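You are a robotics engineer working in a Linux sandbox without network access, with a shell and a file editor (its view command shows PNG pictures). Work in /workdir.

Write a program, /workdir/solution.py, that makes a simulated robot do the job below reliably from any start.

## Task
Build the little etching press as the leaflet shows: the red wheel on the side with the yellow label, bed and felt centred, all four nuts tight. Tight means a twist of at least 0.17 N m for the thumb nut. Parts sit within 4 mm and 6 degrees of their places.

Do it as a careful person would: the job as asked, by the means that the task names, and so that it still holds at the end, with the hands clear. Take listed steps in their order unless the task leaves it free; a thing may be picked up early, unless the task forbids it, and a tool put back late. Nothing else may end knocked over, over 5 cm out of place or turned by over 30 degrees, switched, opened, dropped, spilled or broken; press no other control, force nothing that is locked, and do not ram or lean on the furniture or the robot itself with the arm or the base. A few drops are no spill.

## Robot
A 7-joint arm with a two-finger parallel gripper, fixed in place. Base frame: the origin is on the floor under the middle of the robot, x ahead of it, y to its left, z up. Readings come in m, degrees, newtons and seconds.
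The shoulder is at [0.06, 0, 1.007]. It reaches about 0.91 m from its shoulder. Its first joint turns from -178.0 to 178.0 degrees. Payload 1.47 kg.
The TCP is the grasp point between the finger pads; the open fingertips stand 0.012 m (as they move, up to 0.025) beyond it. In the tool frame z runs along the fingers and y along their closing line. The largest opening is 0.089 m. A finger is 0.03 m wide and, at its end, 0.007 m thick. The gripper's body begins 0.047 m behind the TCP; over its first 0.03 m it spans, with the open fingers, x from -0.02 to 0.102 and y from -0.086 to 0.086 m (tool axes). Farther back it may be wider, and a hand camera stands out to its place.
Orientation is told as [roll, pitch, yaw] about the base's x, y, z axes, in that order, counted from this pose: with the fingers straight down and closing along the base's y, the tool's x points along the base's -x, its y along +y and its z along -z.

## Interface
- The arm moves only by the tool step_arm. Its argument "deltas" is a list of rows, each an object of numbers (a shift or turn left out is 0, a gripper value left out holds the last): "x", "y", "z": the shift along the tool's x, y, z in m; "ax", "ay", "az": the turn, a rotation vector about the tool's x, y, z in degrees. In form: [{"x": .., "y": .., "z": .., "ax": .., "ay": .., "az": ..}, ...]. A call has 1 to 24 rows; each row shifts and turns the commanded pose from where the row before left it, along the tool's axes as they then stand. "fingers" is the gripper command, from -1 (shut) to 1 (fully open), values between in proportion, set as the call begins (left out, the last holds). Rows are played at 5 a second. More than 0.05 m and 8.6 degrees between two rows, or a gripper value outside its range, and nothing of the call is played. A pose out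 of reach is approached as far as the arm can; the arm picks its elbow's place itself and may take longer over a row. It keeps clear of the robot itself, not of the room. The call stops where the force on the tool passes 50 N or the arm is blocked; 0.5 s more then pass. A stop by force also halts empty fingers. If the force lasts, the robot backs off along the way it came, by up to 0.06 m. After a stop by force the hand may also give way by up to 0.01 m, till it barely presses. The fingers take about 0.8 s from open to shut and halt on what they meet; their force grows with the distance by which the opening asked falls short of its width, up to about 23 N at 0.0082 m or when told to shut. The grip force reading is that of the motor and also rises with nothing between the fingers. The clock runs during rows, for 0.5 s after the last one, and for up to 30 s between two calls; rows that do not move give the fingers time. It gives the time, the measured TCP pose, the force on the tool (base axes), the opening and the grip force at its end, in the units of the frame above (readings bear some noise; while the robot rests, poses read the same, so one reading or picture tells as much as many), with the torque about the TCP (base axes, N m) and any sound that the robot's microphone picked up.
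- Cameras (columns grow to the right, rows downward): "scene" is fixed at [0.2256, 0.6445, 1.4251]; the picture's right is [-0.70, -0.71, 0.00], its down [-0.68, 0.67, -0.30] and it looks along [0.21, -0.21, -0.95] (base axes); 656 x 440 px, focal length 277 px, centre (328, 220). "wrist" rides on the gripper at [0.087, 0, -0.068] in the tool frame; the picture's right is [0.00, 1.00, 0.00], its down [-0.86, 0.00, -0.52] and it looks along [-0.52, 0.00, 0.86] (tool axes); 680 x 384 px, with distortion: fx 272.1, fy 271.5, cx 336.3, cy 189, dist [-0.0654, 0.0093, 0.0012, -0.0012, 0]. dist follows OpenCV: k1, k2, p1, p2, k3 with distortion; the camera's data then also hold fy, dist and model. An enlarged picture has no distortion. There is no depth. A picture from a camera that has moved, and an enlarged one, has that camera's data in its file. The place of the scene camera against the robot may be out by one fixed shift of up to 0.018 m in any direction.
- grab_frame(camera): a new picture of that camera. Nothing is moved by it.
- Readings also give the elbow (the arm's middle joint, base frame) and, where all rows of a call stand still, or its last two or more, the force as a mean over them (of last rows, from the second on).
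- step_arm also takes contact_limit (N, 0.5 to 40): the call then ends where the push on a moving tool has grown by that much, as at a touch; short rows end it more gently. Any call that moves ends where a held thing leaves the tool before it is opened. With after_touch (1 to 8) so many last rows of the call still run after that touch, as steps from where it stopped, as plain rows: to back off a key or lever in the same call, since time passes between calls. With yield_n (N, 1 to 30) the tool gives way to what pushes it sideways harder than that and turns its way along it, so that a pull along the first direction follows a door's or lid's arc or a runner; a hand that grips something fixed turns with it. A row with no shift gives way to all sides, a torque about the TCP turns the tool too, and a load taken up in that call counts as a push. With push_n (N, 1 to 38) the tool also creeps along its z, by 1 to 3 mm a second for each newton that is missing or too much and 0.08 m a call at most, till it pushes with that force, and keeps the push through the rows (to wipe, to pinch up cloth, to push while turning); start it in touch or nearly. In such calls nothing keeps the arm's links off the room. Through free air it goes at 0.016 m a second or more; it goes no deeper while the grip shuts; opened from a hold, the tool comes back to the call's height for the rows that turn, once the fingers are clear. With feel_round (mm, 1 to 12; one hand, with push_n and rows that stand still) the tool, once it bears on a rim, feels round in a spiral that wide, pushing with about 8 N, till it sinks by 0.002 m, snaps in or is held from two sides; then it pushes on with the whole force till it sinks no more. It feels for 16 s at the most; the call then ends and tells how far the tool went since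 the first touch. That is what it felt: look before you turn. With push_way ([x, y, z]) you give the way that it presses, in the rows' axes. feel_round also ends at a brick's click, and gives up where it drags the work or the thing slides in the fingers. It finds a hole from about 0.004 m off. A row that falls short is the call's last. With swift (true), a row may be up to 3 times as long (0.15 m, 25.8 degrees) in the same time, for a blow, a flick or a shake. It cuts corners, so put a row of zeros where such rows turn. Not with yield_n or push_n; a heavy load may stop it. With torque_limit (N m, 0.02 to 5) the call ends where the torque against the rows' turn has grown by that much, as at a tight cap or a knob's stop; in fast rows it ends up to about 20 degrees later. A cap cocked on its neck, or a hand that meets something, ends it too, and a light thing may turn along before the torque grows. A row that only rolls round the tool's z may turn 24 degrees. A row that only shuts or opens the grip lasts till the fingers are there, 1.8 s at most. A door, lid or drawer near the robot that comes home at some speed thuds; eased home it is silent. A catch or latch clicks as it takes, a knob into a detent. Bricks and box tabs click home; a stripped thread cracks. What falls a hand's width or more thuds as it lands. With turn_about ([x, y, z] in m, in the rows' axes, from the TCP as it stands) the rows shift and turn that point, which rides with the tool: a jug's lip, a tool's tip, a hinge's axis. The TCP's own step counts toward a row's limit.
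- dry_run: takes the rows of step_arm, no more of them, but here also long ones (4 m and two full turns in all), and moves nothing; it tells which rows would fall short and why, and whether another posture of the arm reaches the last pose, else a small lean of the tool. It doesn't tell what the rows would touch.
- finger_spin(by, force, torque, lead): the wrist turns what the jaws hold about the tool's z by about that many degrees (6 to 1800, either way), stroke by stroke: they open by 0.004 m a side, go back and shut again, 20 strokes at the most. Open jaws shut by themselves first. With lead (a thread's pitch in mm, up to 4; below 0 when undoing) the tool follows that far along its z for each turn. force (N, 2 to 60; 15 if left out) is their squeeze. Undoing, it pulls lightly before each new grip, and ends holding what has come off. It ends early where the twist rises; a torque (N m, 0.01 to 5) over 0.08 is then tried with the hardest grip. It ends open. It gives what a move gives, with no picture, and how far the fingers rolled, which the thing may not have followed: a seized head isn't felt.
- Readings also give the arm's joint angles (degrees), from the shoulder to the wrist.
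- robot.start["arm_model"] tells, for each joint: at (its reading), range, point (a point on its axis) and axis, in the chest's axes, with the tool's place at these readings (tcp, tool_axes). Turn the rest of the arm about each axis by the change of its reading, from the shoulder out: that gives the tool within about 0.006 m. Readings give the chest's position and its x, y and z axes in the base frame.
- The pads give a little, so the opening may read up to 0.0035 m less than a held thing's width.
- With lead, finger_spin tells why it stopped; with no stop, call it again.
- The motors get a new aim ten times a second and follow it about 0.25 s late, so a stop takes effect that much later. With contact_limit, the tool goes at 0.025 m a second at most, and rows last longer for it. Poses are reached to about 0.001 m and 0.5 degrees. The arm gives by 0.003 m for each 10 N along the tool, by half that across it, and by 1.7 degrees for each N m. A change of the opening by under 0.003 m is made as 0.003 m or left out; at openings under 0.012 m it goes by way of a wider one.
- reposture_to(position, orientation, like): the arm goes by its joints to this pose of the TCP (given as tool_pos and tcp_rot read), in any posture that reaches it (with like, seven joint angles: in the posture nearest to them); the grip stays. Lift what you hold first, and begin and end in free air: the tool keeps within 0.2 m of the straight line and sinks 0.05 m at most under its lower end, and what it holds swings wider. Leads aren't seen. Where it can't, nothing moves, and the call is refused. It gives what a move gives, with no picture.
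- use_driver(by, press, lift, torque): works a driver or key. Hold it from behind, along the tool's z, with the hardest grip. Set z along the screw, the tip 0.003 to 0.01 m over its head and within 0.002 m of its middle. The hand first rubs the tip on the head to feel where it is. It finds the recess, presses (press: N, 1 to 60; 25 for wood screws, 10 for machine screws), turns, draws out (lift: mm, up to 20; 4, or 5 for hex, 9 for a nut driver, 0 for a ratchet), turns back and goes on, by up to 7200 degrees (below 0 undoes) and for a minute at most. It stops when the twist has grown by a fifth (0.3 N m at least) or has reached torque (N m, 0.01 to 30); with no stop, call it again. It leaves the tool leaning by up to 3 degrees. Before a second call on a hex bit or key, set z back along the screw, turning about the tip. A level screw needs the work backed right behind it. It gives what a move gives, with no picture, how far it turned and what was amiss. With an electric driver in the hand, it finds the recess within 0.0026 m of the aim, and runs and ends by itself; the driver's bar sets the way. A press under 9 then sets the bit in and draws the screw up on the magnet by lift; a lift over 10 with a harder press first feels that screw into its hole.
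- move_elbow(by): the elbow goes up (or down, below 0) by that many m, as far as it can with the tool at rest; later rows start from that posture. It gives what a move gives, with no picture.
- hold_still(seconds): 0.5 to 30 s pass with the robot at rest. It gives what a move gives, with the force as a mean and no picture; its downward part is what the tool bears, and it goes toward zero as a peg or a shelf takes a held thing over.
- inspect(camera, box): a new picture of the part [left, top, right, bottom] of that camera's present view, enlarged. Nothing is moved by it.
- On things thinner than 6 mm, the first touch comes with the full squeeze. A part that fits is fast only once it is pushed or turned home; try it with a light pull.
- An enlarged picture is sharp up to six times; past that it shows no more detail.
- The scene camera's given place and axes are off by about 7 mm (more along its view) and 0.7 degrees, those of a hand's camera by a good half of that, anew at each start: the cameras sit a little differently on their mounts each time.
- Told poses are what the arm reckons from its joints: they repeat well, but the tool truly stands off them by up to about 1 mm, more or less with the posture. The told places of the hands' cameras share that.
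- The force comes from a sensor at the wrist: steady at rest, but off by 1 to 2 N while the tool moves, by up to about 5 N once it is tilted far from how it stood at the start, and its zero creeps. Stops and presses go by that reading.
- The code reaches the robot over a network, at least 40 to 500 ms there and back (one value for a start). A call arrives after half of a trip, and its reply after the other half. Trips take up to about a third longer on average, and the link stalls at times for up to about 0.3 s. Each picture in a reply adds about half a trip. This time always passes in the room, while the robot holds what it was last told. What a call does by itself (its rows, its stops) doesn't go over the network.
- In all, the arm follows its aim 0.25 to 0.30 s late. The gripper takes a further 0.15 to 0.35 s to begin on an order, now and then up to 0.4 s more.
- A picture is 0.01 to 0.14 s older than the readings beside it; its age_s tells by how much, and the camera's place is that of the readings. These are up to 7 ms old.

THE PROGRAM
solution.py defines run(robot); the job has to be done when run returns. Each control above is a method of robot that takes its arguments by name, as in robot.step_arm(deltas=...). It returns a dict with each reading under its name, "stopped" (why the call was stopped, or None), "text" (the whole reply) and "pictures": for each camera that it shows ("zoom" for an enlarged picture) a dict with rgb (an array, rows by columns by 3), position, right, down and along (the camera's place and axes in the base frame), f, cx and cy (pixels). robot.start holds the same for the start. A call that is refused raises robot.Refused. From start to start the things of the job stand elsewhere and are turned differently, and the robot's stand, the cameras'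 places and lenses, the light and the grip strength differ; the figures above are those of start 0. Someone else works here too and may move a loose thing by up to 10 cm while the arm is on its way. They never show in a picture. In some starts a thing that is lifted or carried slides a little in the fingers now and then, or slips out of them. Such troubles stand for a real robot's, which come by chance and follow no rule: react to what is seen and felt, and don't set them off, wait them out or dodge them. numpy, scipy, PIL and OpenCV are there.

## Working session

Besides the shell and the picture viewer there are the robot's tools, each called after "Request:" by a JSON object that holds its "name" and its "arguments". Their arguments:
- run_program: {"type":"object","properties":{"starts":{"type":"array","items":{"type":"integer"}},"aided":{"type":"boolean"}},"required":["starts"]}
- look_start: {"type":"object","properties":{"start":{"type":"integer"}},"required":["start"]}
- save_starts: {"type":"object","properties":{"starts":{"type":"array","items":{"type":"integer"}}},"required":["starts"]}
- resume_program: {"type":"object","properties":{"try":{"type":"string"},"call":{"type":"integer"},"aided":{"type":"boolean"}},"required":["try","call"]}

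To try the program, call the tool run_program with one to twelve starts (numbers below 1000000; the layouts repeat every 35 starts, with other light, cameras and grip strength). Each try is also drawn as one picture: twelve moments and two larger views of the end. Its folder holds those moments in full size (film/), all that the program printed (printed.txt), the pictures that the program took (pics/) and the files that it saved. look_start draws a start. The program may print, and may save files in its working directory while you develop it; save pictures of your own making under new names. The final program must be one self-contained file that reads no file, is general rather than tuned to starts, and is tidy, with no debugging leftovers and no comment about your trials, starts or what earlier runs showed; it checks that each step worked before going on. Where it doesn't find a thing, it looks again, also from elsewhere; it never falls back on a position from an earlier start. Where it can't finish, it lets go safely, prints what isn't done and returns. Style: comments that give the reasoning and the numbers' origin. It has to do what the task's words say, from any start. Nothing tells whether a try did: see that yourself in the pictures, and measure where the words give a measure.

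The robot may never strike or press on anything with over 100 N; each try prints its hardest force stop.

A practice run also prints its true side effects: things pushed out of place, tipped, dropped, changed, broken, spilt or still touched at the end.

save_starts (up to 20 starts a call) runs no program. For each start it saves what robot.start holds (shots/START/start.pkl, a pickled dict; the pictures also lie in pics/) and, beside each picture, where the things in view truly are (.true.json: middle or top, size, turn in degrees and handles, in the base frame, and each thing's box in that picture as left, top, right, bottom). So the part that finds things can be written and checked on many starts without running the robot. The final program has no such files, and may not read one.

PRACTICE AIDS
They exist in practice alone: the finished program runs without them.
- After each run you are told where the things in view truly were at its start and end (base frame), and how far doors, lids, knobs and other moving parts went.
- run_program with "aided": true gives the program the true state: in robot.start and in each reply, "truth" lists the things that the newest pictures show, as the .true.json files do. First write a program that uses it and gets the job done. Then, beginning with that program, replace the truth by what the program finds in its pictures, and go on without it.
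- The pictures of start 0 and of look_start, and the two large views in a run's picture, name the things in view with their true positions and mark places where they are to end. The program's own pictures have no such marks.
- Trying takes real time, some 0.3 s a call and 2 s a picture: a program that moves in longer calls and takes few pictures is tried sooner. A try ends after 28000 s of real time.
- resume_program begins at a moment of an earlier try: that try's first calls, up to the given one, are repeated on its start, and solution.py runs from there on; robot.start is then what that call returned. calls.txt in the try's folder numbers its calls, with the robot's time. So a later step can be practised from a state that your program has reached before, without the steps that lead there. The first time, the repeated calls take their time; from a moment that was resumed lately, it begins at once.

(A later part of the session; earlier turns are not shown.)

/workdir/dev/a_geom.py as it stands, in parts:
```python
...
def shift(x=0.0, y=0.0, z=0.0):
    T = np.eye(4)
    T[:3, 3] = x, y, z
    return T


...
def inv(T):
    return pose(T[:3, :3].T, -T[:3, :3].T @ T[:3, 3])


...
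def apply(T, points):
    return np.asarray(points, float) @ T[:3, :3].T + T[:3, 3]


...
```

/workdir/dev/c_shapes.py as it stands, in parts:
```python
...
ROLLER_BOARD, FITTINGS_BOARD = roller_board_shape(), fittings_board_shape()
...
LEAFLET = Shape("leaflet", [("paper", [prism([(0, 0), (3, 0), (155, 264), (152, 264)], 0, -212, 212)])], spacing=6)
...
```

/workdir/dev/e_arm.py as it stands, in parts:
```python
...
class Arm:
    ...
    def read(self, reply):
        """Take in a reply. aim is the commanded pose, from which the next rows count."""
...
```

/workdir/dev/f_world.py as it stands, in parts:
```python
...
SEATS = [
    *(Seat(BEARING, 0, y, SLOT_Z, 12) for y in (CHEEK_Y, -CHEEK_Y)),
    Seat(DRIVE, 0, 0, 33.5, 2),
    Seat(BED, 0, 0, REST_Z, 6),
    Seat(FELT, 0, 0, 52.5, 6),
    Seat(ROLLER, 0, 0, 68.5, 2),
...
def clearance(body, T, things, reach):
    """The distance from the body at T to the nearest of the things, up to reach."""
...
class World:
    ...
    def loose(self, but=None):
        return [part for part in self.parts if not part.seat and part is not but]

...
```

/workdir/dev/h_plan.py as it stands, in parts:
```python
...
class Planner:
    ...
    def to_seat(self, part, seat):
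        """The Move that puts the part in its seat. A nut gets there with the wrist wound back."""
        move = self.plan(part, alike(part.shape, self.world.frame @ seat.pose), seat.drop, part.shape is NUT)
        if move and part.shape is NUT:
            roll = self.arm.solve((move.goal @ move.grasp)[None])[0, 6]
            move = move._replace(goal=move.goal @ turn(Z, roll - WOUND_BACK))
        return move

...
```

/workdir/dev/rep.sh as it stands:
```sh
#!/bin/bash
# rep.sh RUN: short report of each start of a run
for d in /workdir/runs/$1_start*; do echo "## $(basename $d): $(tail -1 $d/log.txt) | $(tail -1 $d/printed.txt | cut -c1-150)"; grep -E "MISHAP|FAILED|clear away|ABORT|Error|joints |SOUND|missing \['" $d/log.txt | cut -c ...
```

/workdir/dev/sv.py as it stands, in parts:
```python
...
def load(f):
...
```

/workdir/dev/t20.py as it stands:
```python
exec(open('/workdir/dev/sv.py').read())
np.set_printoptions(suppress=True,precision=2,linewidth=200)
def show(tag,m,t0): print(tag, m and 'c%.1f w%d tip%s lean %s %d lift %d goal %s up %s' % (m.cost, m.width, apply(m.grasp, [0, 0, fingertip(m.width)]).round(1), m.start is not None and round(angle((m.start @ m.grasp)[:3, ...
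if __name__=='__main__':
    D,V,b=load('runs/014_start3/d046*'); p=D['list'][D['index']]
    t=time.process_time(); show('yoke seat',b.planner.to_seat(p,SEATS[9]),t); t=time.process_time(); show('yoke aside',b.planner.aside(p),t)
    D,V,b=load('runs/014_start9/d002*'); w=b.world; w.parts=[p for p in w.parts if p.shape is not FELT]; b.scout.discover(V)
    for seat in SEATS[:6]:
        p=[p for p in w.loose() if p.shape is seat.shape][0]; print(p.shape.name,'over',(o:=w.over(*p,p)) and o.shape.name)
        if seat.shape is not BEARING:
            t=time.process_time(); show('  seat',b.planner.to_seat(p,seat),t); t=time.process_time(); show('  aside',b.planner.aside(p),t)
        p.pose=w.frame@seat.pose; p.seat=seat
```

```bash
cd /workdir; dev/rep.sh 017; sed -n '/seat 10/,$p' runs/017_start8/log.txt | grep -v "play " | cut -c1-230 | head -150
```

```text
## 017_start1:   1806 END cpu 197 MB 418 | The press is built.
  1544 MISHAP in grip : the thumb nut has been moved
## 017_start10:   1828 END cpu 226 MB 416 | The press is built.
   560   clear away pressure block
   688   clear away pressure block
  1144 MISHAP in grip : the thumb nut has been moved
## 017_start11:   1744 END cpu 190 MB 403 | The press is built.
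  1258 MISHAP in check_load : the thumb nut slipped from the jaws
## 017_start12:   1751 END cpu 198 MB 417 | The press is built.
## 017_start15:   2424 END cpu 201 MB 408 | The press is built.
## 017_start19:   2007 END cpu 225 MB 410 | The press is built.
   444   clear away felt
   532 MISHAP in grip : the jaws did not get the felt
   568   clear away felt
   584 MISHAP in go : the arm fell short of a pose
   584     joints [ 42.8  80.9 -91.6  38.8  86.7 140.7 175.3] model [[nan nan nan nan nan nan nan]] gap [70.5  8.5] [529.2 253.7 875.6]
## 017_start3:   2121 END cpu 239 MB 408 | The press is built.
   214 MISHAP in grip : the jaws did not get the bearing
   501   clear away felt
   516   clear away top roller
   750 MISHAP in check_load : the pressure block slipped from the jaws
  1088 MISHAP in check_load : the thumb nut slipped from the jaws
  1139   clear away thumb nut
  1848   clear away thumb nut
## 017_start8:   3843 END cpu 258 MB 398 | Looking again: a thumb nut is missing.
   911   clear away thumb nut
  3634 MISHAP in advance : what was taken for the thumb nut may be something else
  3660     missing ['thumb nut'] pic 56
  3660 MISHAP in advance : a thumb nut is missing
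  3709     missing ['thumb nut'] pic 58
  3741 MISHAP in advance : a thumb nut is missing
  3843 ABORT
   897 == seat 10 thumb nut 1 cpu 174
   911   examine thumb nut 0.72 moved [0.7 0.5 0.4] F[-46.  145.7  11.5] up[ 0.25 -0.97  0.  ] yaw 1.5 err [-0.1 -0.   0.1] true tilt 90 yaw -132.0 frame [0. 0. 0.] 0.00 pic 34
   911   plan thumb nut 24 None
   911   clear away thumb nut
   911   plan thumb nut 60 c12.8 w25 tip[-1.7  0.   5.6] lean 27 45 lift 4
   935   grip 24.9 off [-0.43  0.11 -0.3 ] F [-0.3  0.9  1. ] j [ 36.1   9.1  19.1 145.2 -64.4  30.5 158.7]
   944   in hand [ 0.01 -0.04  1.37] [-0.02  0.74  0.01] 0.71 err [-1.3  0.3 -0.7] true tilt 21 yaw -146.0 goal [0. 0. 0.] pic 35
   950   lowered, left 0.4
   957 == seat 10 thumb nut 2 cpu 180
   968   examine thumb nut 0.68 moved [0.9 0.5 0.3] F[  3.1 197.9   7.4] up[-0. -0.  1.] yaw 147.6 err [ 0.1 -0.4  0.4] true tilt 0 yaw -45.0 frame [0. 0. 0.] 0.00 pic 36
   968   plan thumb nut 24 c2.4 w25 tip[0. 0. 5.] lean 0 0 lift 0
   992   grip 24.3 off [-0.22 -0.08  0.03] F [-0.8 -0.6  0.5] j [-11.9   1.6  52.2 153.1  -3.8  25.7 107.5]
  1007   in hand [ 0.01 -0.01 -0.03] [-0.05 -0.4  -0.  ] 0.82 err [-0.3  0.1  0.1] true tilt 0 yaw 144.0 goal [-0.13  0.09 -0.  ] pic 37
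  1012   lowered, left -0.3
  1032    spin 360  F[ 26.7  37.1 136. ] up[ 0.   -0.01 -1.  ] yaw 93.6 [ 12.6 -12.4  52.1 141.2  13.7  47.2 109.2] ['fingers rolled: 360.0']
  1104    spin 1800  F[ 26.6  37.2 133.9] up[-0.   -0.02 -1.  ] yaw 32.3 [ 14.7 -12.   50.  141.9  13.6  46.  170.5] ['fingers rolled: 1130.0']
  1183    spin 1800  F[ 27.   36.9 132.2] up[ 0.01 -0.01 -1.  ] yaw 138.2 [ 27.8  -8.8  37.1 141.4   8.2  46.   68.9] ['fingers rolled: 904.0']
  1202    spin 1800 the twist at the wrist rose to the torque asked for F[ 27.   36.4 132.6] up[ 0.  0. -1.] yaw -104.5 [ 38.2  -7.9  27.  141.4   4.9  45.9 -45.7] ['fingers rolled: 10.0']
  1210 == seat 10 thumb nut 3 cpu 182
  1222   examine thumb nut 0.78 moved [ 0.   0.3 -0.1] F[ 27.1  36.7 100.9] up[-0. -0.  1.] yaw -120.7 err [-0.   0.  -0.2] true tilt 0 yaw 127.0 frame [ 0.02 -0.19 -0.  ] 0.44 pic 38
  1222 == seat 11 thumb nut 1 cpu 184
  1236   examine thumb nut 0.71 moved [0.7 0.3 0.3] F[-28.  252.2   7.4] up[-0. -0.  1.] yaw -85.6 err [-0.4  0.2  0.4] true tilt 0 yaw -141.0 frame [0. 0. 0.] 0.00 pic 39
  1236   plan thumb nut 24 c1.9 w25 tip[0. 0. 5.] lean 0 0 lift 0
  1254   grip 24.9 off [-0.12 -0.11 -0.36] F [-0.7 -0.6  0.1] j [ 16.4   5.6  15.2 147.2  -4.   27.4   4.7]
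  1263   in hand [ 0.01  0.01 -0.13] [ 0.12 -0.23  0.  ] 0.84 err [-0.3  0.4 -0.2] true tilt 0 yaw -42.0 goal [ 0.23 -0.21 -0.  ] pic 40
  1269   lowered, left -0.1
  1288    spin 360  F[-27.3 -37.  136.6] up[ 0.  0. -1.] yaw 96.6 [ 49.5   8.4  20.3 123.   -4.1  49.2 123.5] ['fingers rolled: 360.0']
  1360    spin 1800  F[-26.8 -36.8 133.7] up[-0.01  0.01 -1.  ] yaw 70.4 [ 48.9   8.5  21.1 123.6  -5.   48.3 150.5] ['fingers rolled: 1110.0']
  1438    spin 1800  F[-26.3 -37.5 131.3] up[ 0.   -0.01 -1.  ] yaw 135.5 [ 43.3   9.   26.5 123.9  -4.7  47.8  85. ] ['fingers rolled: 926.0']
  1504    spin 1800  F[-27.3 -36.5 131. ] up[ 0.01 -0.   -1.  ] yaw -165.4 [ 38.5   9.8  31.4 123.4  -6.5  48.5  27.1] ['fingers rolled: 628.0']
  1508 == seat 11 thumb nut 2 cpu 186
  1522   examine thumb nut 0.75 moved [-0.1  0.  -2.9] F[-26.8 -37.1 101.1] up[-0. -0.  1.] yaw -115.9 err [-0.7  0.2  0.1] true tilt 0 yaw -61.0 frame [ 0.06 -0.13 -0.  ] -0.32 pic 41
  1522   plan thumb nut 24 c1.6 w25 tip[0.  0.  3.5] lean 0 0 lift 0
  1545   grip 24.9 off [-0.4   0.18 -0.26] F [ 0.  -1.3  0.2] j [ 33.7  10.4  36.5 123.5  -8.2  48.4  49.7]
  1631    spin 1800  F[-27.  -36.6 129.5] up[-0. -0. -1.] yaw -170.9 [ 37.7   9.9  32.3 123.7  -7.2  47.9  33.4] ['fingers rolled: 863.0']
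  1697    spin 1800  F[-27.  -36.2 129.5] up[-0. -0. -1.] yaw 55.7 [ 49.6   8.8  20.  124.   -4.   47.6 164.4] ['fingers rolled: 761.0']
  1778    spin 1800  F[-27.4 -36.2 130. ] up[-0.  0. -1.] yaw 65.1 [ 49.7   8.9  20.  123.6  -4.3  48.  155.3] ['fingers rolled: 931.0']
  1786 == seat 11 thumb nut 3 cpu 187
  1799   examine thumb nut 0.68 moved [-0.4 -0.1 -3. ] F[-26.3 -37.4 100.9] up[-0. -0.  1.] yaw 79.0 err [ 0.1  0.2 -0. ] true tilt 0 yaw -67.0 frame [-0.35  0.25  0.01] 0.03 pic 42
  1799   plan thumb nut 24 c1.6 w25 tip[0.  0.  3.5] lean 0 0 lift 0
  1817   grip 24.9 off [ 0.47  0.38 -0.38] F [ 0.4 -1.4 -0.2] j [ 49.5   9.1  20.3 123.4  -4.2  48.3  43.2]
  1884    spin 1800  F[-27.3 -37.3 129.4] up[-0. -0. -1.] yaw 52.8 [ 52.8   8.9  16.8 123.6  -3.6  47.8 167.2] ['fingers rolled: 761.0']
  1932    spin 1800 the twist at the wrist rose to the torque asked for F[-26.5 -37.7 130.6] up[-0. -0. -1.] yaw -88.0 [ 33.1  10.6  37.3 123.4  -8.6  48.5 -48.3] ['fingers rolled: 243.0']
  1939 == seat 11 thumb nut 4 cpu 189
  1951   examine thumb nut 0.76 moved [-0.5  0.1 -0. ] F[-27.  -37.3 101. ] up[-0. -0.  1.] yaw 0.7 err [ 0.4  0.4 -0. ] true tilt 0 yaw -68.0 frame [ 0.37 -0.13 -0.01] -0.11 pic 43
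  1951 == seat 12 thumb nut 1 cpu 191
  1967   examine thumb nut 0.61 moved [ 0.4 -0.3 -1.3] F[-120.5  417.8   -0.5] up[-0. -0.  1.] yaw 80.3 err [-0.  -0.9  0.6] true tilt 0 yaw -144.0 frame [0. 0. 0.] 0.00 pic 44
  1967   plan thumb nut 24 c1.7 w25 tip[0. 0. 5.] lean 0 0 lift 0
  1985   grip 24.3 off [-0.01 -0.18 -0.13] F [-0.3 -0.4 -0.1] j [  6.7  23.8   5.9 121.5  -4.1  34.9  -7.1]
  1996   in hand [ 0.02 -0.    0.68] [-0.01 -0.95 -0.  ] 0.82 err [ 0.7 -0.2 -1. ] true tilt 0 yaw -33.0 goal [-0.07  0.22 -0.  ] pic 45
  2002   lowered, left -0.6
  2022    spin 360  F[ 27.1 -36.9 137. ] up[-0.   -0.01 -1.  ] yaw 101.4 [ 37.    0.4  36.5 132.6  -0.2  46.7 120.4] ['fingers rolled: 360.0']
  2094    spin 1800  F[ 27.2 -37.1 133.8] up[-0.01 -0.01 -1.  ] yaw 71.1 [ 37.9   0.6  35.6 132.9  -0.5  46.  151.1] ['fingers rolled: 1110.0']
  2163    spin 1800  F[ 26.8 -37.  130.2] up[ 0. -0. -1.] yaw 72.5 [ 39.1   1.6  34.4 132.5  -0.9  46.2 149.8] ['fingers rolled: 930.0']
  2235    spin 1800  F[ 27.4 -36.5 131.7] up[-0.   -0.01 -1.  ] yaw 73.4 [ 38.9   0.8  34.6 133.1  -0.7  45.8 148.8] ['fingers rolled: 930.0']
  2242 == seat 12 thumb nut 2 cpu 193
  2254   examine thumb nut 0.73 moved [-0.4 -0.2 -3.1] F[ 26.9 -37.1 100.9] up[-0. -0.  1.] yaw -90.0 err [-0.7 -0.5 -0.2] true tilt 0 yaw -53.0 frame [ 0.29 -0.12 -0.  ] 0.41 pic 46
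  2254   plan thumb nut 24 c1.6 w25 tip[0.  0.  3.5] lean 0 0 lift 0
  2271   grip 24.9 off [ 0.35  0.17 -0.49] F [-0.7 -0.3 -0.2] j [ 50.2   1.4  23.3 132.5  -0.8  46.3  46.6]
  2339    spin 1800  F[ 26.6 -37.1 130.1] up[-0.  0. -1.] yaw 73.3 [ 42.2   1.4  31.5 132.7  -1.3  46.1 149.1] ['fingers rolled: 930.0']
  2407    spin 1800  F[ 26.5 -37.4 129.7] up[-0.  0. -1.] yaw 73.6 [ 40.    1.6  33.6 132.7  -1.4  46.  148.8] ['fingers rolled: 751.0']
  2489    spin 1800  F[ 25.9 -36.1 130.6] up[-0.01 -0.01 -1.  ] yaw 74.0 [ 38.6   0.9  34.7 133.3  -0.4  45.2 147.4] ['fingers rolled: 931.0']
  2496 == seat 12 thumb nut 3 cpu 195
  2508   examine thumb nut 0.78 moved [-0.3  0.3 -3.2] F[ 26.9 -37.2 100.8] up[-0. -0.  1.] yaw -108.1 err [ 0.  -0.4 -0.2] true tilt 0 yaw -58.0 frame [ 0.21 -0.16  0.  ] -0.07 pic 47
  2508   plan thumb nut 24 c1.6 w25 tip[0.  0.  3.5] lean 0 0 lift 0
  2525   grip 24.9 off [0.47 0.36 0.13] F [-0.7 -0.6 -0.1] j [ 49.7   1.4  23.8 132.6  -0.6  46.1  44.2]
  2596    spin 1800  F[ 26.4 -37.  129.5] up[-0.   -0.01 -1.  ] yaw 72.7 [ 42.3   1.1  31.3 133.2  -0.7  45.3 149.1] ['fingers rolled: 930.0']
  2675    spin 1800  F[ 26.3 -36.5 129.3] up[-0.    0.01 -1.  ] yaw 100.6 [ 40.3   1.6  33.4 132.6  -1.6  46.2 121.9] ['fingers rolled: 576.0']
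  2743    spin 1800  F[ 26.6 -37.4 129.6] up[ 0. -0. -1.] yaw 70.1 [ 39.5   1.6  34.2 132.6  -1.2  46.  152.1] ['fingers rolled: 751.0']
  2750 == seat 12 thumb nut 4 cpu 197
  2762   examine thumb nut 0.73 moved [-0.1  0.4 -3. ] F[ 26.9 -37.3 101. ] up[-0. -0.  1.] yaw 3.0 err [-0.1 -0.3 -0. ] true tilt 0 yaw -61.0 frame [-0.03 -0.11  0.  ] 0.10 pic 48
  2762   plan thumb nut 24 c1.6 w25 tip[0.  0.  3.5] lean 0 0 lift 0
  2779   grip 24.9 off [ 0.26  0.25 -0.44] F [-0.7 -1.3  0. ] j [ 50.5   1.2  23.2 132.8  -0.8  46.   38.8]
  2798    spin 1800 the twist at the wrist rose to the torque asked for F[ 26.4 -37.2 131.6] up[-0. -0. -1.] yaw -80.8 [ 48.1   1.1  25.4 132.7  -0.6  46.1 -57.5] ['fingers rolled: 1.0']
  2806 == seat 12 thumb nut 5 cpu 199
  2819   examine thumb nut 0.74 moved [0.3 0.7 0. ] F[ 27.1 -37.1 101.1] up[-0. -0.  1.] yaw -51.9 err [ 0.3  0.1 -0. ] true tilt 0 yaw -62.0 frame [-0.44 -0.14 -0.01] -0.35 pic 49
  2819 == seat 13 thumb nut 1 cpu 201
  2835   examine thumb nut 0.57 moved [ 1.6 -2.6 -3.7] F[-98.2 341.3   7.3] up[-0. -0.  1.] yaw -109.0 err [-0.2  0.2  0.4] true tilt 0 yaw -143.0 frame [0. 0. 0.] 0.00 pic 50
  2835   plan thumb nut 24 c1.7 w25 tip[0. 0. 5.] lean 0 0 lift 0
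  2852   grip 24.3 off [ 0.42 -0.01  0.06] F [-1.2 -0.8 -0.5] j [ 19.3  16.8   1.5 130.7  -0.7  32.5  -5.9]
  2862   in hand [ 0.01 -0.    0.01] [-0.03 -0.05  0.  ] 0.84 err [-0.5 -0.1  0.2] true tilt 0 yaw -48.0 goal [ 0.02 -0.02  0.  ] pic 51
  2867   lowered, left 0.4
  2887    spin 360  F[-26.9  36.8 136.5] up[ 0. -0. -1.] yaw 89.5 [ 36.6   0.8  24.9 132.   -0.3  47.2 120.3] ['fingers rolled: 360.0']
  2958    spin 1800  F[-26.6  38.3 132.8] up[ 0. -0. -1.] yaw 59.6 [ 33.6   1.3  27.8 132.1  -0.6  46.9 150.4] ['fingers rolled: 1110.0']
  3026    spin 1800  F[-26.8  37.6 129.8] up[-0.  0. -1.] yaw 43.4 [ 33.2   1.6  28.5 132.4  -1.4  46.2 167.3] ['fingers rolled: 810.0']
  3098    spin 1800  F[-26.9  37.4 131.5] up[-0.  0. -1.] yaw 61.3 [ 32.9   1.3  28.7 132.5  -1.1  46.2 149.2] ['fingers rolled: 930.0']
  3106 == seat 13 thumb nut 2 cpu 203
  3117   examine thumb nut 0.81 moved [-0.2 -0.5 -3.1] F[-27.   36.9 100.9] up[-0. -0.  1.] yaw 23.5 err [ 0.2  0.3 -0.1] true tilt 0 yaw -66.0 frame [0.35 0.32 0.01] -0.08 pic 52
  3117   plan thumb nut 24 c1.6 w25 tip[0.  0.  3.5] lean 0 0 lift 0
  3134   grip 24.9 off [-0.18  0.15 -0.28] F [-1.1 -1.  -0.6] j [ 40.7   1.6  20.8 132.4  -0.7  46.3  36.6]
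  3202    spin 1800  F[-27.   37.2 130.4] up[-0.01  0.01 -1.  ] yaw 61.3 [ 34.9   1.2  26.8 132.8  -1.5  45.8 149.6] ['fingers rolled: 930.0']
  3273    spin 1800  F[-27.2  37.2 130. ] up[-0. -0. -1.] yaw 62.3 [ 33.4   1.4  28.1 132.7  -0.9  45.8 148. ] ['fingers rolled: 751.0']
  3344    spin 1800  F[-26.6  36.7 130.3] up[-0.01 -0.   -1.  ] yaw 61.2 [ 32.9   1.1  28.8 133.1  -1.1  45.5 149.4] ['fingers rolled: 930.0']
  3351 == seat 13 thumb nut 3 cpu 205
  3364   examine thumb nut 0.75 moved [-0.  -0.1 -3.3] F[-27.1  36.9 100.7] up[-0. -0.  1.] yaw 163.7 err [ 0.2  0.2 -0.3] true tilt 0 yaw -71.0 frame [ 0.12  0.08 -0.  ] -0.07 pic 53
  3364   plan thumb nut 24 c1.6 w25 tip[0.  0.  3.5] lean 0 0 lift 0
  3381   grip 24.0 off [-0.4  -0.06  0.19] F [-0.5 -2.6 -0.1] j [ 41.7   1.5  19.8 132.5  -0.7  46.1  28.7]
  3464    spin 1800  F[-26.4  36.  129.5] up[-0.01  0.   -1.  ] yaw 120.3 [ 34.7   1.4  27.1 132.8  -1.3  45.7  90.6] ['fingers rolled: 926.0']
  3542    spin 1800  F[-27.4  37.  128.7] up[ 0.  0. -1.] yaw 150.4 [ 32.4   1.8  29.1 132.4  -1.2  46.1  60.1] ['fingers rolled: 695.0']
  3614    spin 1800  F[-28.1  38.8 130.1] up[ 0.01 -0.   -1.  ] yaw 57.0 [ 33.6   1.6  27.5 132.4  -0.5  46.3 152.7] ['fingers rolled: 930.0']
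  3622 == seat 13 thumb nut 4 cpu 207
  3634   examine thumb nut 0.79 moved [-0.  -0.2 -3. ] F[-27.1  36.9 101. ] up[-0. -0.  1.] yaw -20.7 err [ 0.1 -0.1 -0. ] true tilt 0 yaw -75.0 frame [0.18 0.21 0.01] -0.07 pic 54
  3634 MISHAP in advance : what was taken for the thumb nut may be something else
  3660     missing ['thumb nut'] pic 56
  3660 == seat 13 thumb nut 5 cpu 229
  3660 MISHAP in advance : a thumb nut is missing
  3709     missing ['thumb nut'] pic 58
  3741   slab bed F[-0.7  0.1 51.9] up[ 0.  0. -1.] yaw -0.1 err [-0.5 -0.8 -0.6] true tilt 0 yaw 32.0
  3741   slab felt F[ 0.4 -0.6 52.2] up[-0. -0.  1.] yaw 179.9 err [0.1 0.3 0.1] true tilt 0 yaw -148.0
  3741 == seat 13 thumb nut 6 cpu 248
  3741 MISHAP in advance : a thumb nut is missing
  3770     update thumb nut 0.59 [268. 383. 848.] up [-0.  0.  1.]
  3770     missing [] pic 61
  3770 == seat 13 thumb nut 7 cpu 256
  3796   examine thumb nut 0.73 moved [0.3 0.5 0.5] F[-27.2  36.8 100.7] up[-0. -0.  1.] yaw -61.1 err [-0.   0.2 -0.4] true tilt 0 yaw -75.0 frame [-0.33 -0.37 -0.01] -0.07 pic 62
  3796   plan thumb nut 24 c1.6 w25 tip[0.  0.  3.5] lean 0 0 lift 0
  3815   grip 24.0 off [ 0.01  0.28 -0.06] F [-0.9 -1.2 -0.7] j [ 43.4   1.6  18.2 132.4  -0.8  46.2  32.2]
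  3834    spin 1800 the twist at the wrist rose to the torque asked for F[-27.7  36.8 131.6] up[-0. -0. -1.] yaw -93.9 [ 41.3   1.2  20.3 132.5  -0.6  46.2 -55.8] ['fingers rolled: 1.0']
  3843 ABORT
  3843 END cpu 258 MB 398
```

```bash
cd /workdir && for s in 1 3 10 11 12 15 19; do echo "# $s"; grep -E "  spin" runs/017_start$s/log.txt | sed -E 's/the twist at the wrist rose to the torque asked for/TQ/; s/up\[[^]]*\]//; s/fingers rolled: //' | cut -c1-150; done
```

```text
# 1
   939    spin 360  F[ 26.1  37.  136.5]  yaw -18.2 [ 66.3  34.  -14.2  85.8   9.3  61.7 114.5] ['360.0']
  1011    spin 1800  F[ 26.6  37.  134.1]  yaw -64.2 [ 64.5  33.7 -11.7  86.4   7.4  60.8 161.6] ['1120.0']
  1074    spin 1800 TQ F[ 27.   37.  131.6]  yaw 53.3 [47.5 33.9 10.3 86.3 -6.2 60.6 52.2] ['683.0']
  1150    spin 360  F[-27.9 -37.2 135.9]  yaw -11.3 [ 59.8  22.1   3.1 103.3  -1.3  54.5 121.2] ['360.0']
  1222    spin 1800  F[-26.8 -37.7 134. ]  yaw -50.2 [ 62.   22.2   0.5 103.6  -0.3  54.3 159.4] ['1120.0']
  1285    spin 1800 TQ F[-26.9 -37.1 132.7]  yaw 60.1 [ 46.9  23.6  17.6 103.   -8.2  55.1  54.2] ['682.0']
  1366    spin 360  F[ 26.9 -37.6 136.5]  yaw -16.9 [ 50.1  19.5   7.6 107.2  -3.1  53.6 122.5] ['360.0']
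  1437    spin 1800  F[ 27.  -37.2 133.7]  yaw -54.8 [ 55.3  19.8   1.7 107.2  -0.1  53.3 158.2] ['1120.0']
  1499    spin 1800 TQ F[ 26.3 -37.9 132.2]  yaw 46.0 [ 43.2  20.3  15.6 107.6  -7.3  53.   62.7] ['708.0']
  1637    spin 360  F[-26.9  37.4 136.2]  yaw -13.5 [ 61.4  35.9  -1.6  81.6   1.   62.7 119.5] ['360.0']
  1709    spin 1800  F[-27.   37.7 134.2]  yaw -54.7 [ 66.6  36.   -8.8  82.3   6.5  62.  157.3] ['1120.0']
  1771    spin 1800 TQ F[-27.4  37.6 132.1]  yaw 61.6 [51.9 36.8 11.5 81.7 -8.2 62.5 49.7] ['683.0']
# 3
  1252    spin 360  F[ 27.   37.7 136.7]  yaw -19.6 [ 64.9  22.8 -16.7 103.4   8.   55.4 114.6] ['360.0']
  1324    spin 1800  F[ 27.   37.5 132.7]  yaw -65.4 [ 57.1  22.5  -7.8 103.6   3.5  54.8 163.5] ['1120.0']
  1388    spin 1800 TQ F[ 26.9  37.7 131.3]  yaw 38.3 [ 41.3  22.3  10.1 104.5  -5.3  53.6  65.8] ['707.0']
  1467    spin 360  F[-27.3 -36.4 137.1]  yaw -12.5 [ 46.   11.4  12.4 118.8  -3.4  49.9 122.9] ['360.0']
  1539    spin 1800  F[-27.3 -36.5 134.5]  yaw -50.1 [ 47.5  11.3  10.5 119.5  -1.8  48.7 159.1] ['1120.0']
  1602    spin 1800 TQ F[-27.8 -36.6 133.4]  yaw 46.6 [ 38.7  13.   20.3 117.8  -6.2  51.   65.9] ['697.0']
  1685    spin 360  F[ 27.4 -36.4 136.6]  yaw -17.9 [ 37.6   9.3  14.6 121.8  -3.2  49.4 122.3] ['360.0']
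  1758    spin 1800  F[ 27.2 -36.4 135.2]  yaw -46.1 [ 39.7   9.8  12.3 121.   -2.3  50.3 149.8] ['1110.0']
  1821    spin 1800 TQ F[ 27.2 -36.5 132.7]  yaw 36.9 [ 33.5   9.7  19.  122.2  -4.7  48.6  68.7] ['703.0']
  1950    spin 360  F[-27.4  37.6 136.2]  yaw -14.2 [ 53.8  24.    1.9 100.5  -0.8  55.7 120.3] ['360.0']
  2022    spin 1800  F[-27.1  37.4 133.3]  yaw -54.0 [ 58.4  24.6  -3.3  99.9   1.6  56.4 158.6] ['1120.0']
  2086    spin 1800 TQ F[-27.1  37.9 131.9]  yaw 45.6 [ 44.8  24.7  12.3 100.9  -6.2  55.1  64.1] ['687.0']
# 10
   972    spin 360  F[ 26.6  36.9 140.9]  yaw -9.4 [ 18.4  13.   -0.1 115.6   0.1  51.2 120.2] ['360.0']
  1044    spin 1800  F[ 26.5  36.6 138.3]  yaw -49.3 [ 25.3  13.5  -7.2 115.5   2.2  51.2 158.6] ['1120.0']
  1106    spin 1800 TQ F[ 26.3  37.  136.3]  yaw 56.0 [ 15.2  13.6   3.1 115.5  -0.1  51.   54.8] ['709.0']
  1233    spin 360  F[-27.3 -36.8 136.4]  yaw 0.4 [ 24.6   6.2   3.3 125.4  -0.2  48.6 120.2] ['360.0']
  1304    spin 1800  F[-27.5 -36.9 134.1]  yaw -29.4 [ 23.2   6.5   4.7 125.5  -0.4  48.3 150.1] ['1110.0']
  1365    spin 1800 TQ F[-27.4 -37.2 133.2]  yaw 65.2 [ 17.8   6.6  10.4 125.6  -2.   48.1  56.9] ['699.0']
  1443    spin 360  F[ 26.3 -37.1 136.6]  yaw -6.0 [ 18.5   1.5   3.4 131.2   0.   46.9 120.4] ['360.0']
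  1515    spin 1800  F[ 26.4 -36.9 133.2]  yaw -35.9 [ 14.4   1.8   7.4 131.5   0.1  46.2 150.2] ['1110.0']
  1577    spin 1800 TQ F[ 26.7 -37.2 131.7]  yaw 55.7 [ 12.5   2.5   9.3 130.9  -0.1  47.   58.7] ['699.0']
  1658    spin 360  F[-27.8  37.  135.8]  yaw -3.5 [ 31.7  17.8  -8.5 109.9   3.4  52.9 117.6] ['360.0']
  1729    spin 1800  F[-27.5  37.1 132.9]  yaw -46.0 [ 34.1  18.5 -11.3 109.4   4.7  53.4 159.2] ['1120.0']
  1791    spin 1800 TQ F[-27.5  37.4 130.6]  yaw 64.6 [ 20.9  18.1   3.4 110.2  -1.8  52.1  53.1] ['683.0']
# 11
   870    spin 360  F[ 27.1  37.4 135.7]  yaw -175.2 [ 35.9  -4.3  33.6 137.    3.5  46.6 117.8] ['360.0']
   941    spin 1800  F[ 27.3  37.6 133.2]  yaw 151.9 [ 29.3  -4.3  40.3 137.2   4.1  46.1 150.2] ['1110.0']
  1002    spin 1800 TQ F[ 27.4  37.8 130.8]  yaw -106.8 [ 33.3  -3.6  36.3 137.2   3.1  46.   49.7] ['699.0']
  1076    spin 360  F[-27.4 -36.8 136.4]  yaw 173.8 [ 37.7   3.   21.1 129.6  -1.3  47.3 121.3] ['360.0']
  1147    spin 1800  F[-27.2 -36.8 134.1]  yaw 144.9 [ 35.3   3.3  23.3 129.7  -1.4  46.9 150.2] ['1110.0']
  1209    spin 1800 TQ F[-27.2 -37.6 132. ]  yaw -113.6 [ 31.1   4.6  27.5 128.7  -1.8  48.   48.9] ['699.0']
  1353    spin 360  F[ 27.3 -37.1 136.9]  yaw 179.5 [ 47.3   7.5  17.7 124.   -2.8  48.6 122.5] ['360.0']
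  1424    spin 1800  F[ 26.7 -37.2 133.9]  yaw 152.2 [ 45.7   7.8  19.  124.3  -2.3  48.1 149.2] ['1110.0']
  1485    spin 1800 TQ F[ 27.2 -37.  131.5]  yaw -125.1 [ 39.5   8.9  25.6 123.7  -4.7  48.7  68.4] ['699.0']
  1565    spin 360  F[-27.   37.2 136.8]  yaw 178.3 [ 15.9 -13.   47.  142.3  12.7  47.4 110.8] ['360.0']
  1637    spin 1800  F[-27.3  36.8 133.6]  yaw 118.8 [ 13.  -13.   49.6 142.4  14.2  47.2 168.9] ['1130.0']
  1712    spin 1800 TQ F[-26.9  37.  132.3]  yaw -119.3 [ 28.6  -9.7  34.4 142.3   7.5  46.6  52.3] ['751.0']
# 12
   930    spin 360  F[ 28.   36.3 137.1]  yaw -56.3 [ 60.9  17.8  -0.9 109.4   0.7  53.1 119.5] ['360.0']
  1002    spin 1800  F[ 27.6  37.1 133.7]  yaw -96.8 [ 57.7  18.4   2.7 109.   -0.8  53.3 161.1] ['1120.0']
  1065    spin 1800 TQ F[ 27.4  36.7 133.1]  yaw 22.5 [ 42.1  18.7  19.7 110.2  -8.   52.1  46.9] ['684.0']
  1143    spin 360  F[-26.6 -37.2 137.3]  yaw -54.0 [ 35.3   2.3  27.  130.3  -1.1  47.7 120.7] ['360.0']
  1215    spin 1800  F[-26.3 -37.8 133.2]  yaw -83.8 [ 35.8   2.9  26.4 130.4  -1.1  47.4 150.3] ['1110.0']
  1277    spin 1800 TQ F[-26.2 -37.  131. ]  yaw 15.8 [ 33.    3.1  29.6 130.6  -2.7  46.9  52.1] ['699.0']
  1358    spin 360  F[ 27.1 -36.9 136.7]  yaw -60.4 [ 37.5   6.7  19.2 125.1  -3.1  48.7 122.6] ['360.0']
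  1430    spin 1800  F[ 28.  -37.3 133.3]  yaw -88.0 [ 39.    7.5  17.3 124.5  -2.3  49.3 149.4] ['1110.0']
  1494    spin 1800 TQ F[ 27.7 -37.3 132.4]  yaw -17.6 [ 34.8   7.1  22.  125.5  -4.1  47.9  80.6] ['726.0']
  1578    spin 360  F[-26.7  36.3 136.6]  yaw -50.9 [ 53.3  14.2  12.9 115.2  -3.7  51.  123. ] ['360.0']
  1650    spin 1800  F[-26.1  37.  132.8]  yaw -88.1 [ 55.6  14.6  10.2 115.   -2.   50.9 158.8] ['1120.0']
  1713    spin 1800 TQ F[-26.3  36.8 132. ]  yaw 6.3 [ 45.6  15.3  21.3 115.3  -7.5  50.7  68.6] ['699.0']
# 15
   899    spin 360  F[ 26.7  36.7 136.2]  yaw -4.2 [ 49.3  13.3   6.3 115.9  -1.3  50.7 120.8] ['360.0']
   972    spin 1800  F[ 26.3  37.1 134.9]  yaw -43.8 [ 48.8  13.2   6.7 116.3  -1.   50.  160.1] ['1120.0']
  1039    spin 1800  F[ 25.7  37.  132.7]  yaw -40.7 [ 48.5  13.8   7.5 115.8  -2.3  50.5 158.2] ['810.0']
  1111    spin 1800  F[ 27.1  37.4 130.7]  yaw 44.9 [ 39.9  14.3  16.6 116.1  -5.8  50.2  75.1] ['638.0']
  1177    spin 1800 TQ F[ 27.2  36.3 130.7]  yaw 159.8 [ 26.8  15.8  30.5 115.9 -10.5  50.9 -36.4] ['260.0']
  1251    spin 360  F[-27.2 -37.3 136.6]  yaw 5.3 [ 47.    7.4  18.9 124.1  -3.5  48.8 123. ] ['360.0']
  1321    spin 1800  F[-27.6 -37.1 133.4]  yaw -22.2 [ 45.6   7.4  20.2 124.8  -3.9  47.6 150.7] ['1110.0']
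  1390    spin 1800  F[-27.5 -36.6 131.5]  yaw -62.6 [125.1  15.5 -62.  124.   17.9  49.6 175.1] ['810.0']
  1478    spin 1800  F[-27.4 -37.4 131.7]  yaw 138.4 [ 58.8   7.9   6.8 123.7  -1.6  48.9 -11.5] ['317.0']
  1546    spin 1800 TQ F[-27.3 -37.2 131.4]  yaw 165.1 [ 46.1   8.1  19.8 124.2  -4.   48.4 -36.4] ['260.0']
  1620    spin 360  F[ 26.7 -37.3 136.9]  yaw 0.1 [ 40.4   2.   19.3 130.4  -0.6  47.5 120.5] ['360.0']
  1693    spin 1800  F[ 27.2 -37.1 135.5]  yaw -29.7 [ 35.2   2.   24.4 130.8  -0.6  47.  150.1] ['1110.0']
  1769    spin 1800  F[ 27.  -37.5 133.6]  yaw 86.7 [ 30.9   2.8  28.9 130.2  -1.7  47.7  34.7] ['808.0']
  1842    spin 1800 TQ F[ 27.1 -37.3 132.2]  yaw 82.1 [ 30.8   3.1  29.  130.2  -1.9  47.5  39.5] ['472.0']
  1926    spin 360  F[-26.9  36.7 137.4]  yaw 0.8 [ 52.7  17.6   8.6 109.8  -3.3  52.5 122.7] ['360.0']
  1998    spin 1800  F[-27.8  36.9 134.1]  yaw -37.0 [ 56.5  17.6   4.6 110.4  -2.   51.3 159.7] ['1120.0']
  2068    spin 1800  F[-26.1  36.3 132.2]  yaw -61.9 [ 86.6  20.1 -28.4 109.9  11.9  52.8 174.8] ['820.0']
  2137    spin 1800  F[-27.7  36.9 131.7]  yaw 168.6 [ 38.3  19.7  24.4 109.7  -9.9  52.4 -40.6] ['414.0']
  2240    spin 1800  F[-27.1  36.7 129.7]  yaw -49.9 [ 61.7  17.8  -1.2 110.7   0.6  50.7 170.5] ['590.0']
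  2308    spin 1800  F[-26.6  36.1 129.7]  yaw -49.8 [ 59.5  18.6   1.2 109.3  -0.5  52.7 171.2] ['580.0']
  2390    spin 1800 TQ F[-27.2  36.5 129.9]  yaw -141.7 [ 23.7  23.6  41.3 109.3 -19.4  54.1 -83.8] ['555.0']
# 19
  1140    spin 360  F[ 26.6  36.7 136.5]  yaw -19.8 [ 76.3  33.6 -21.1  87.9  13.6  60.9 112.3] ['360.0']
  1212    spin 1800  F[ 26.9  36.1 132.2]  yaw -67.9 [ 69.4  33.1 -12.   87.7   7.6  60.5 164. ] ['1120.0']
  1276    spin 1800 TQ F[ 26.4  36.5 130.4]  yaw 53.9 [50.9 32.7 11.8 88.8 -7.7 58.9 51.5] ['683.0']
  1361    spin 360  F[-27.1 -37.8 136.2]  yaw -11.7 [ 60.1  21.3   7.8 104.8  -3.3  54.3 121.7] ['360.0']
  1433    spin 1800  F[-26.5 -37.9 133. ]  yaw -50.8 [ 63.9  21.6   3.4 104.6  -1.1  54.5 159.2] ['1120.0']
  1497    spin 1800 TQ F[-26.9 -37.2 129.9]  yaw 53.0 [ 50.4  22.7  18.7 104.9  -9.   54.   60.8] ['689.0']
  1600    spin 360  F[ 27.6 -37.2 136.8]  yaw -18.0 [ 53.3  18.7   8.9 108.5  -3.4  53.2 122.3] ['360.0']
  1673    spin 1800  F[ 27.6 -36.8 134.1]  yaw -56.2 [ 57.5  19.3   4.1 107.8  -0.7  53.7 158.5] ['1120.0']
  1737    spin 1800 TQ F[ 27.6 -36.7 132.9]  yaw 47.6 [ 45.   19.6  18.3 108.9  -8.3  52.5  60.3] ['708.0']
  1827    spin 360  F[-27.4  36.7 136.8]  yaw -14.2 [ 64.   34.5   1.3  84.   -0.8  61.5 120.3] ['360.0']
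  1900    spin 1800  F[-26.6  36.7 133.7]  yaw -53.9 [ 70.   35.4  -6.6  83.2   3.8  62.3 157.3] ['1120.0']
  1964    spin 1800 TQ F[-27.   36.3 130.5]  yaw 55.9 [55.3 35.8 12.9 83.9 -8.3 61.6 54.5] ['683.0']
```

```bash
cd /workdir && sed -n '/seat 4 felt 1/,/seat 5/p' runs/017_start19/log.txt | cut -c1-230; echo; sed -n '/seat 0/,/seat 1 /p' runs/017_start3/log.txt | cut -c1-230 | head -20; grep -n -A8 "seat 1 bearing 1" runs/017_start3/log.txt | cut -c1-230
```

```text
   426 == seat 4 felt 1 cpu 155
   444   examine felt 0.65 moved [ 0.3  0.7 -0.5] F[-309.6  -53.6   16.1] up[-0.    0.01  1.  ] yaw 180.0 err [ 0.3  0.4 -0.5] true tilt 0 yaw -41.0 frame [0. 0. 0.] -0.00 pic 15
   444   plan felt 4 None
   444   clear away felt
   444   plan felt 12 c4.7 w52 tip[15.4  0.  -0.6] lean 7 7 lift 4
   474   grip 51.8 off [-0.84 -0.52  0.15] F [-0.4 -0.1  0.1] j [ 70.9  56.8  30.   70.8 -23.4  54.1 -38.5]
   488   in hand [ 0.01 -0.    0.2 ] [-0.21 -0.09  0.13] 0.67 err [-1.2  0.7 -1.7] true tilt 0 yaw -180.0 goal [0. 0. 0.] pic 16
   492      play 1.5  F [ 0.8 -0.1 -0.8] M [0.  0.1 0. ] F[310.8 -69.9  13.6] up[-0.  0.  1.] yaw 40.6
   492   lowered, left -0.4
   499 == seat 4 felt 2 cpu 164
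   511   examine felt 0.70 moved [ 1.9  1.2 -0.9] F[311.4 -68.7   7.1] up[0. 0. 1.] yaw -139.3 err [-0.2  0.7 -0.1] true tilt 0 yaw -180.0 frame [0. 0. 0.] -0.00 pic 17
   511   plan felt 4 c12.2 w52 tip[57.5  0.   0.2] lean 0 0 lift 1
   530      play None stopped in row 2: the held thing left the tool; the commande F [-0.2 -1.   0.8] M [ 0.   -0.01 -0.01] F[ 269.  -105.6   33.8] up[-0.    0.01 -1.  ] yaw 40.6
   532 MISHAP in grip : the jaws did not get the felt
   554     missing [] pic 19
   554 == seat 4 felt 3 cpu 168
   568   examine felt 0.70 moved [ 0.7  4.2 -0.2] F[309.3 -64.7   6.9] up[0. 0. 1.] yaw 40.8 err [-0.4 -0.1 -0.3] true tilt 0 yaw -180.0 frame [0. 0. 0.] -0.00 pic 20
   568   plan felt 4 None
   568   clear away felt
   568   plan felt 12 c16.2 w52 tip[-12.8   0.    9.8] lean 45 44 lift 3
   584 MISHAP in go : the arm fell short of a pose
   584     joints [ 42.8  80.9 -91.6  38.8  86.7 140.7 175.3] model [[nan nan nan nan nan nan nan]] gap [70.5  8.5] [529.2 253.7 875.6]
   613     missing [] pic 22
   613 == seat 4 felt 4 cpu 174
   632   examine felt 0.68 moved [ 0.7 -0.7  0.1] F[309.8 -65.5   7. ] up[0. 0. 1.] yaw 40.7 err [ 0.3 -0.8 -0.2] true tilt 0 yaw -180.0 frame [0. 0. 0.] -0.00 pic 23
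   632   plan felt 4 c12.7 w52 tip[-57.5   0.    0.2] lean 0 0 lift 1
   652   grip 51.8 off [0.01 0.17 0.24] F [-0.1  0.4  0.5] j [104.9  97.1 -95.  119.6  93.6  98.1 -14. ]
   663   in hand [-0.01 -0.04  0.76] [ 0.14 -1.26 -0.02] 0.51 err [ 1.1  0.5 -2.1] true tilt 0 yaw -40.0 goal [-0.18  0.06 -0.  ] pic 24
   674      play 1.5  F [-0.1  0.  -0.5] M [-0.01 -0.02  0.01] F[ 0.2  0.3 55.9] up[-0. -0.  1.] yaw 179.7
   674   lowered, left 0.4
   682 == seat 4 felt 5 cpu 177
   696   examine felt 0.77 moved [ 0.3 -0.3 -0.4] F[ 0.8  0.2 54.9] up[-0. -0. -1.] yaw 0.2 err [ 0.4 -0.3 -0.3] true tilt 0 yaw -40.0 frame [-0.32 -0.31 -0.04] -0.09 pic 25
   696 == seat 5 top roller 1 cpu 179

    63 == seat 0 bearing 1 cpu 112
   110   examine bearing 0.72 moved [-0.2  0.4  0.4] F[155.8 -20.5   8.1] up[-0.  0.  1.] yaw -71.7 err [-1.  -0.1 -0.4] true tilt 0 yaw 57.0 frame [0. 0. 0.] 0.00 pic 3
   110   plan bearing 2 c3.9 w17 tip[-0.   0.   8.3] lean 0 0 lift 12
   130   grip 16.8 off [ 0.07 -0.07 -0.26] F [0.2 0.4 0. ] j [ 31.   20.7   5.4 123.9  -3.3  35.6 -18.7]
   138   in hand [-0.01  0.05 -0.19] [0.2  0.14 0.03] 0.76 err [-1.  -0.4 -0.7] true tilt 0 yaw 129.0 goal [0.2  0.07 0.  ] pic 4
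   152      play 1.5  F [ 1.4  0.7 -0.7] M [-0.03  0.02  0.  ] F[ 0.3 37.3 33.7] up[-0.  0.  1.] yaw -0.1
   152   lowered, left 0.2
   159 == seat 0 bearing 2 cpu 120
   172   examine bearing 0.71 moved [ 0.3 -0.2 -0.1] F[ 0.1 37.2 21.4] up[-0.  0.  1.] yaw 0.1 err [-1.3  0.1 -0.8] true tilt 0 yaw 130.0 frame [ 0.19 -0.05 -0.  ] -0.07 pic 5
   172 == seat 1 bearing 1 cpu 122
30:   172 == seat 1 bearing 1 cpu 122
31-   186   examine bearing 0.71 moved [-0.   0.6  0.6] F[226.2 -44.6   8.4] up[-0.  0.  1.] yaw -40.9 err [-0.5  0.1 -0.1] true tilt 0 yaw 88.0 frame [0. 0. 0.] 0.00 pic 6
32-   186   plan bearing 2 c3.9 w17 tip[-0.   0.   8.3] lean 0 0 lift 12
33-   214 MISHAP in grip : the jaws did not get the bearing
34-   244     update bearing 0.64 [403. 231. 755.] up [-0.  0.  1.]
35-   244     missing [] pic 8
36-   244 == seat 1 bearing 2 cpu 134
37-   262   examine bearing 0.74 moved [0.2 0.3 0.1] F[169.3 -97.2   7.9] up[-0.  0.  1.] yaw 143.3 err [-0.8  0.8 -0.5] true tilt 0 yaw 92.0 frame [0. 0. 0.] 0.00 pic 9
38-   262   plan bearing 2 c3.9 w17 tip[-0.   0.   8.3] lean 0 0 lift 12
```

```bash
cd /workdir && ls runs/017_start19/ | grep -E "felt|mishap" ; cat > dev/t24.py <<'EOF'
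exec(open('/workdir/dev/t20.py').read().split("if __name__")[0])
D,V,b=load(sys.argv[1]); p=D['list'][D['index']]; w=b.world
seat=[s for s in SEATS if s.shape is p.shape][0]
t=time.process_time(); show('seat',b.planner.to_seat(p,seat),t)
for o in w.loose(p):
    c=clearance(*p,[o],60)
    if c<60:
        w.parts.remove(o); t=time.process_time(); show('without %s %.0f %s'%(o.shape.name,c,apply(inv(p.pose),o.middle)),b.planner.to_seat(p,seat),t); w.parts.append(o)
for f in (ROLLER_BOARD,LEAFLET):
    o=w.fixtures[f]; T=o.pose; o.pose=shift(z=-500)@T; t=time.process_time(); show('without %s %s'%(f.name,apply(inv(T),p.middle)),b.planner.to_seat(p,seat),t); o.pose=T
EOF
python3 dev/t24.py 'runs/017_start19/d015*'; grep -l "clear away felt" runs/*/log.txt
```

```text
d015_ex_felt.pkl
d016_hand_felt.pkl
d017_ex_felt.pkl
d018_mishap.pkl
d020_ex_felt.pkl
d021_mishap.pkl
d023_ex_felt.pkl
d024_hand_felt.pkl
d025_ex_felt.pkl
o015_ex_felt.jpg
o016_hand_felt.jpg
o017_ex_felt.jpg
o018_mishap.jpg
o020_ex_felt.jpg
o021_mishap.jpg
o023_ex_felt.jpg
o024_hand_felt.jpg
o025_ex_felt.jpg
seat None 4.0s
without top roller 5 [-48.01  46.57   4.37] c6.1 w52 tip[-57.5   0.   -4.9] lean 0 0 lift 6 goal [321. 519. 793.] up [-0.  0.  1.] 2.6s
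without roller board [-61.65 -34.45  17.11] None 3.2s
without leaflet [-312.87 -173.76   17.15] None 3.3s
runs/012_start0/log.txt
runs/012_start10/log.txt
runs/014_start3/log.txt
runs/015_start12/log.txt
runs/017_start19/log.txt
runs/017_start3/log.txt
```

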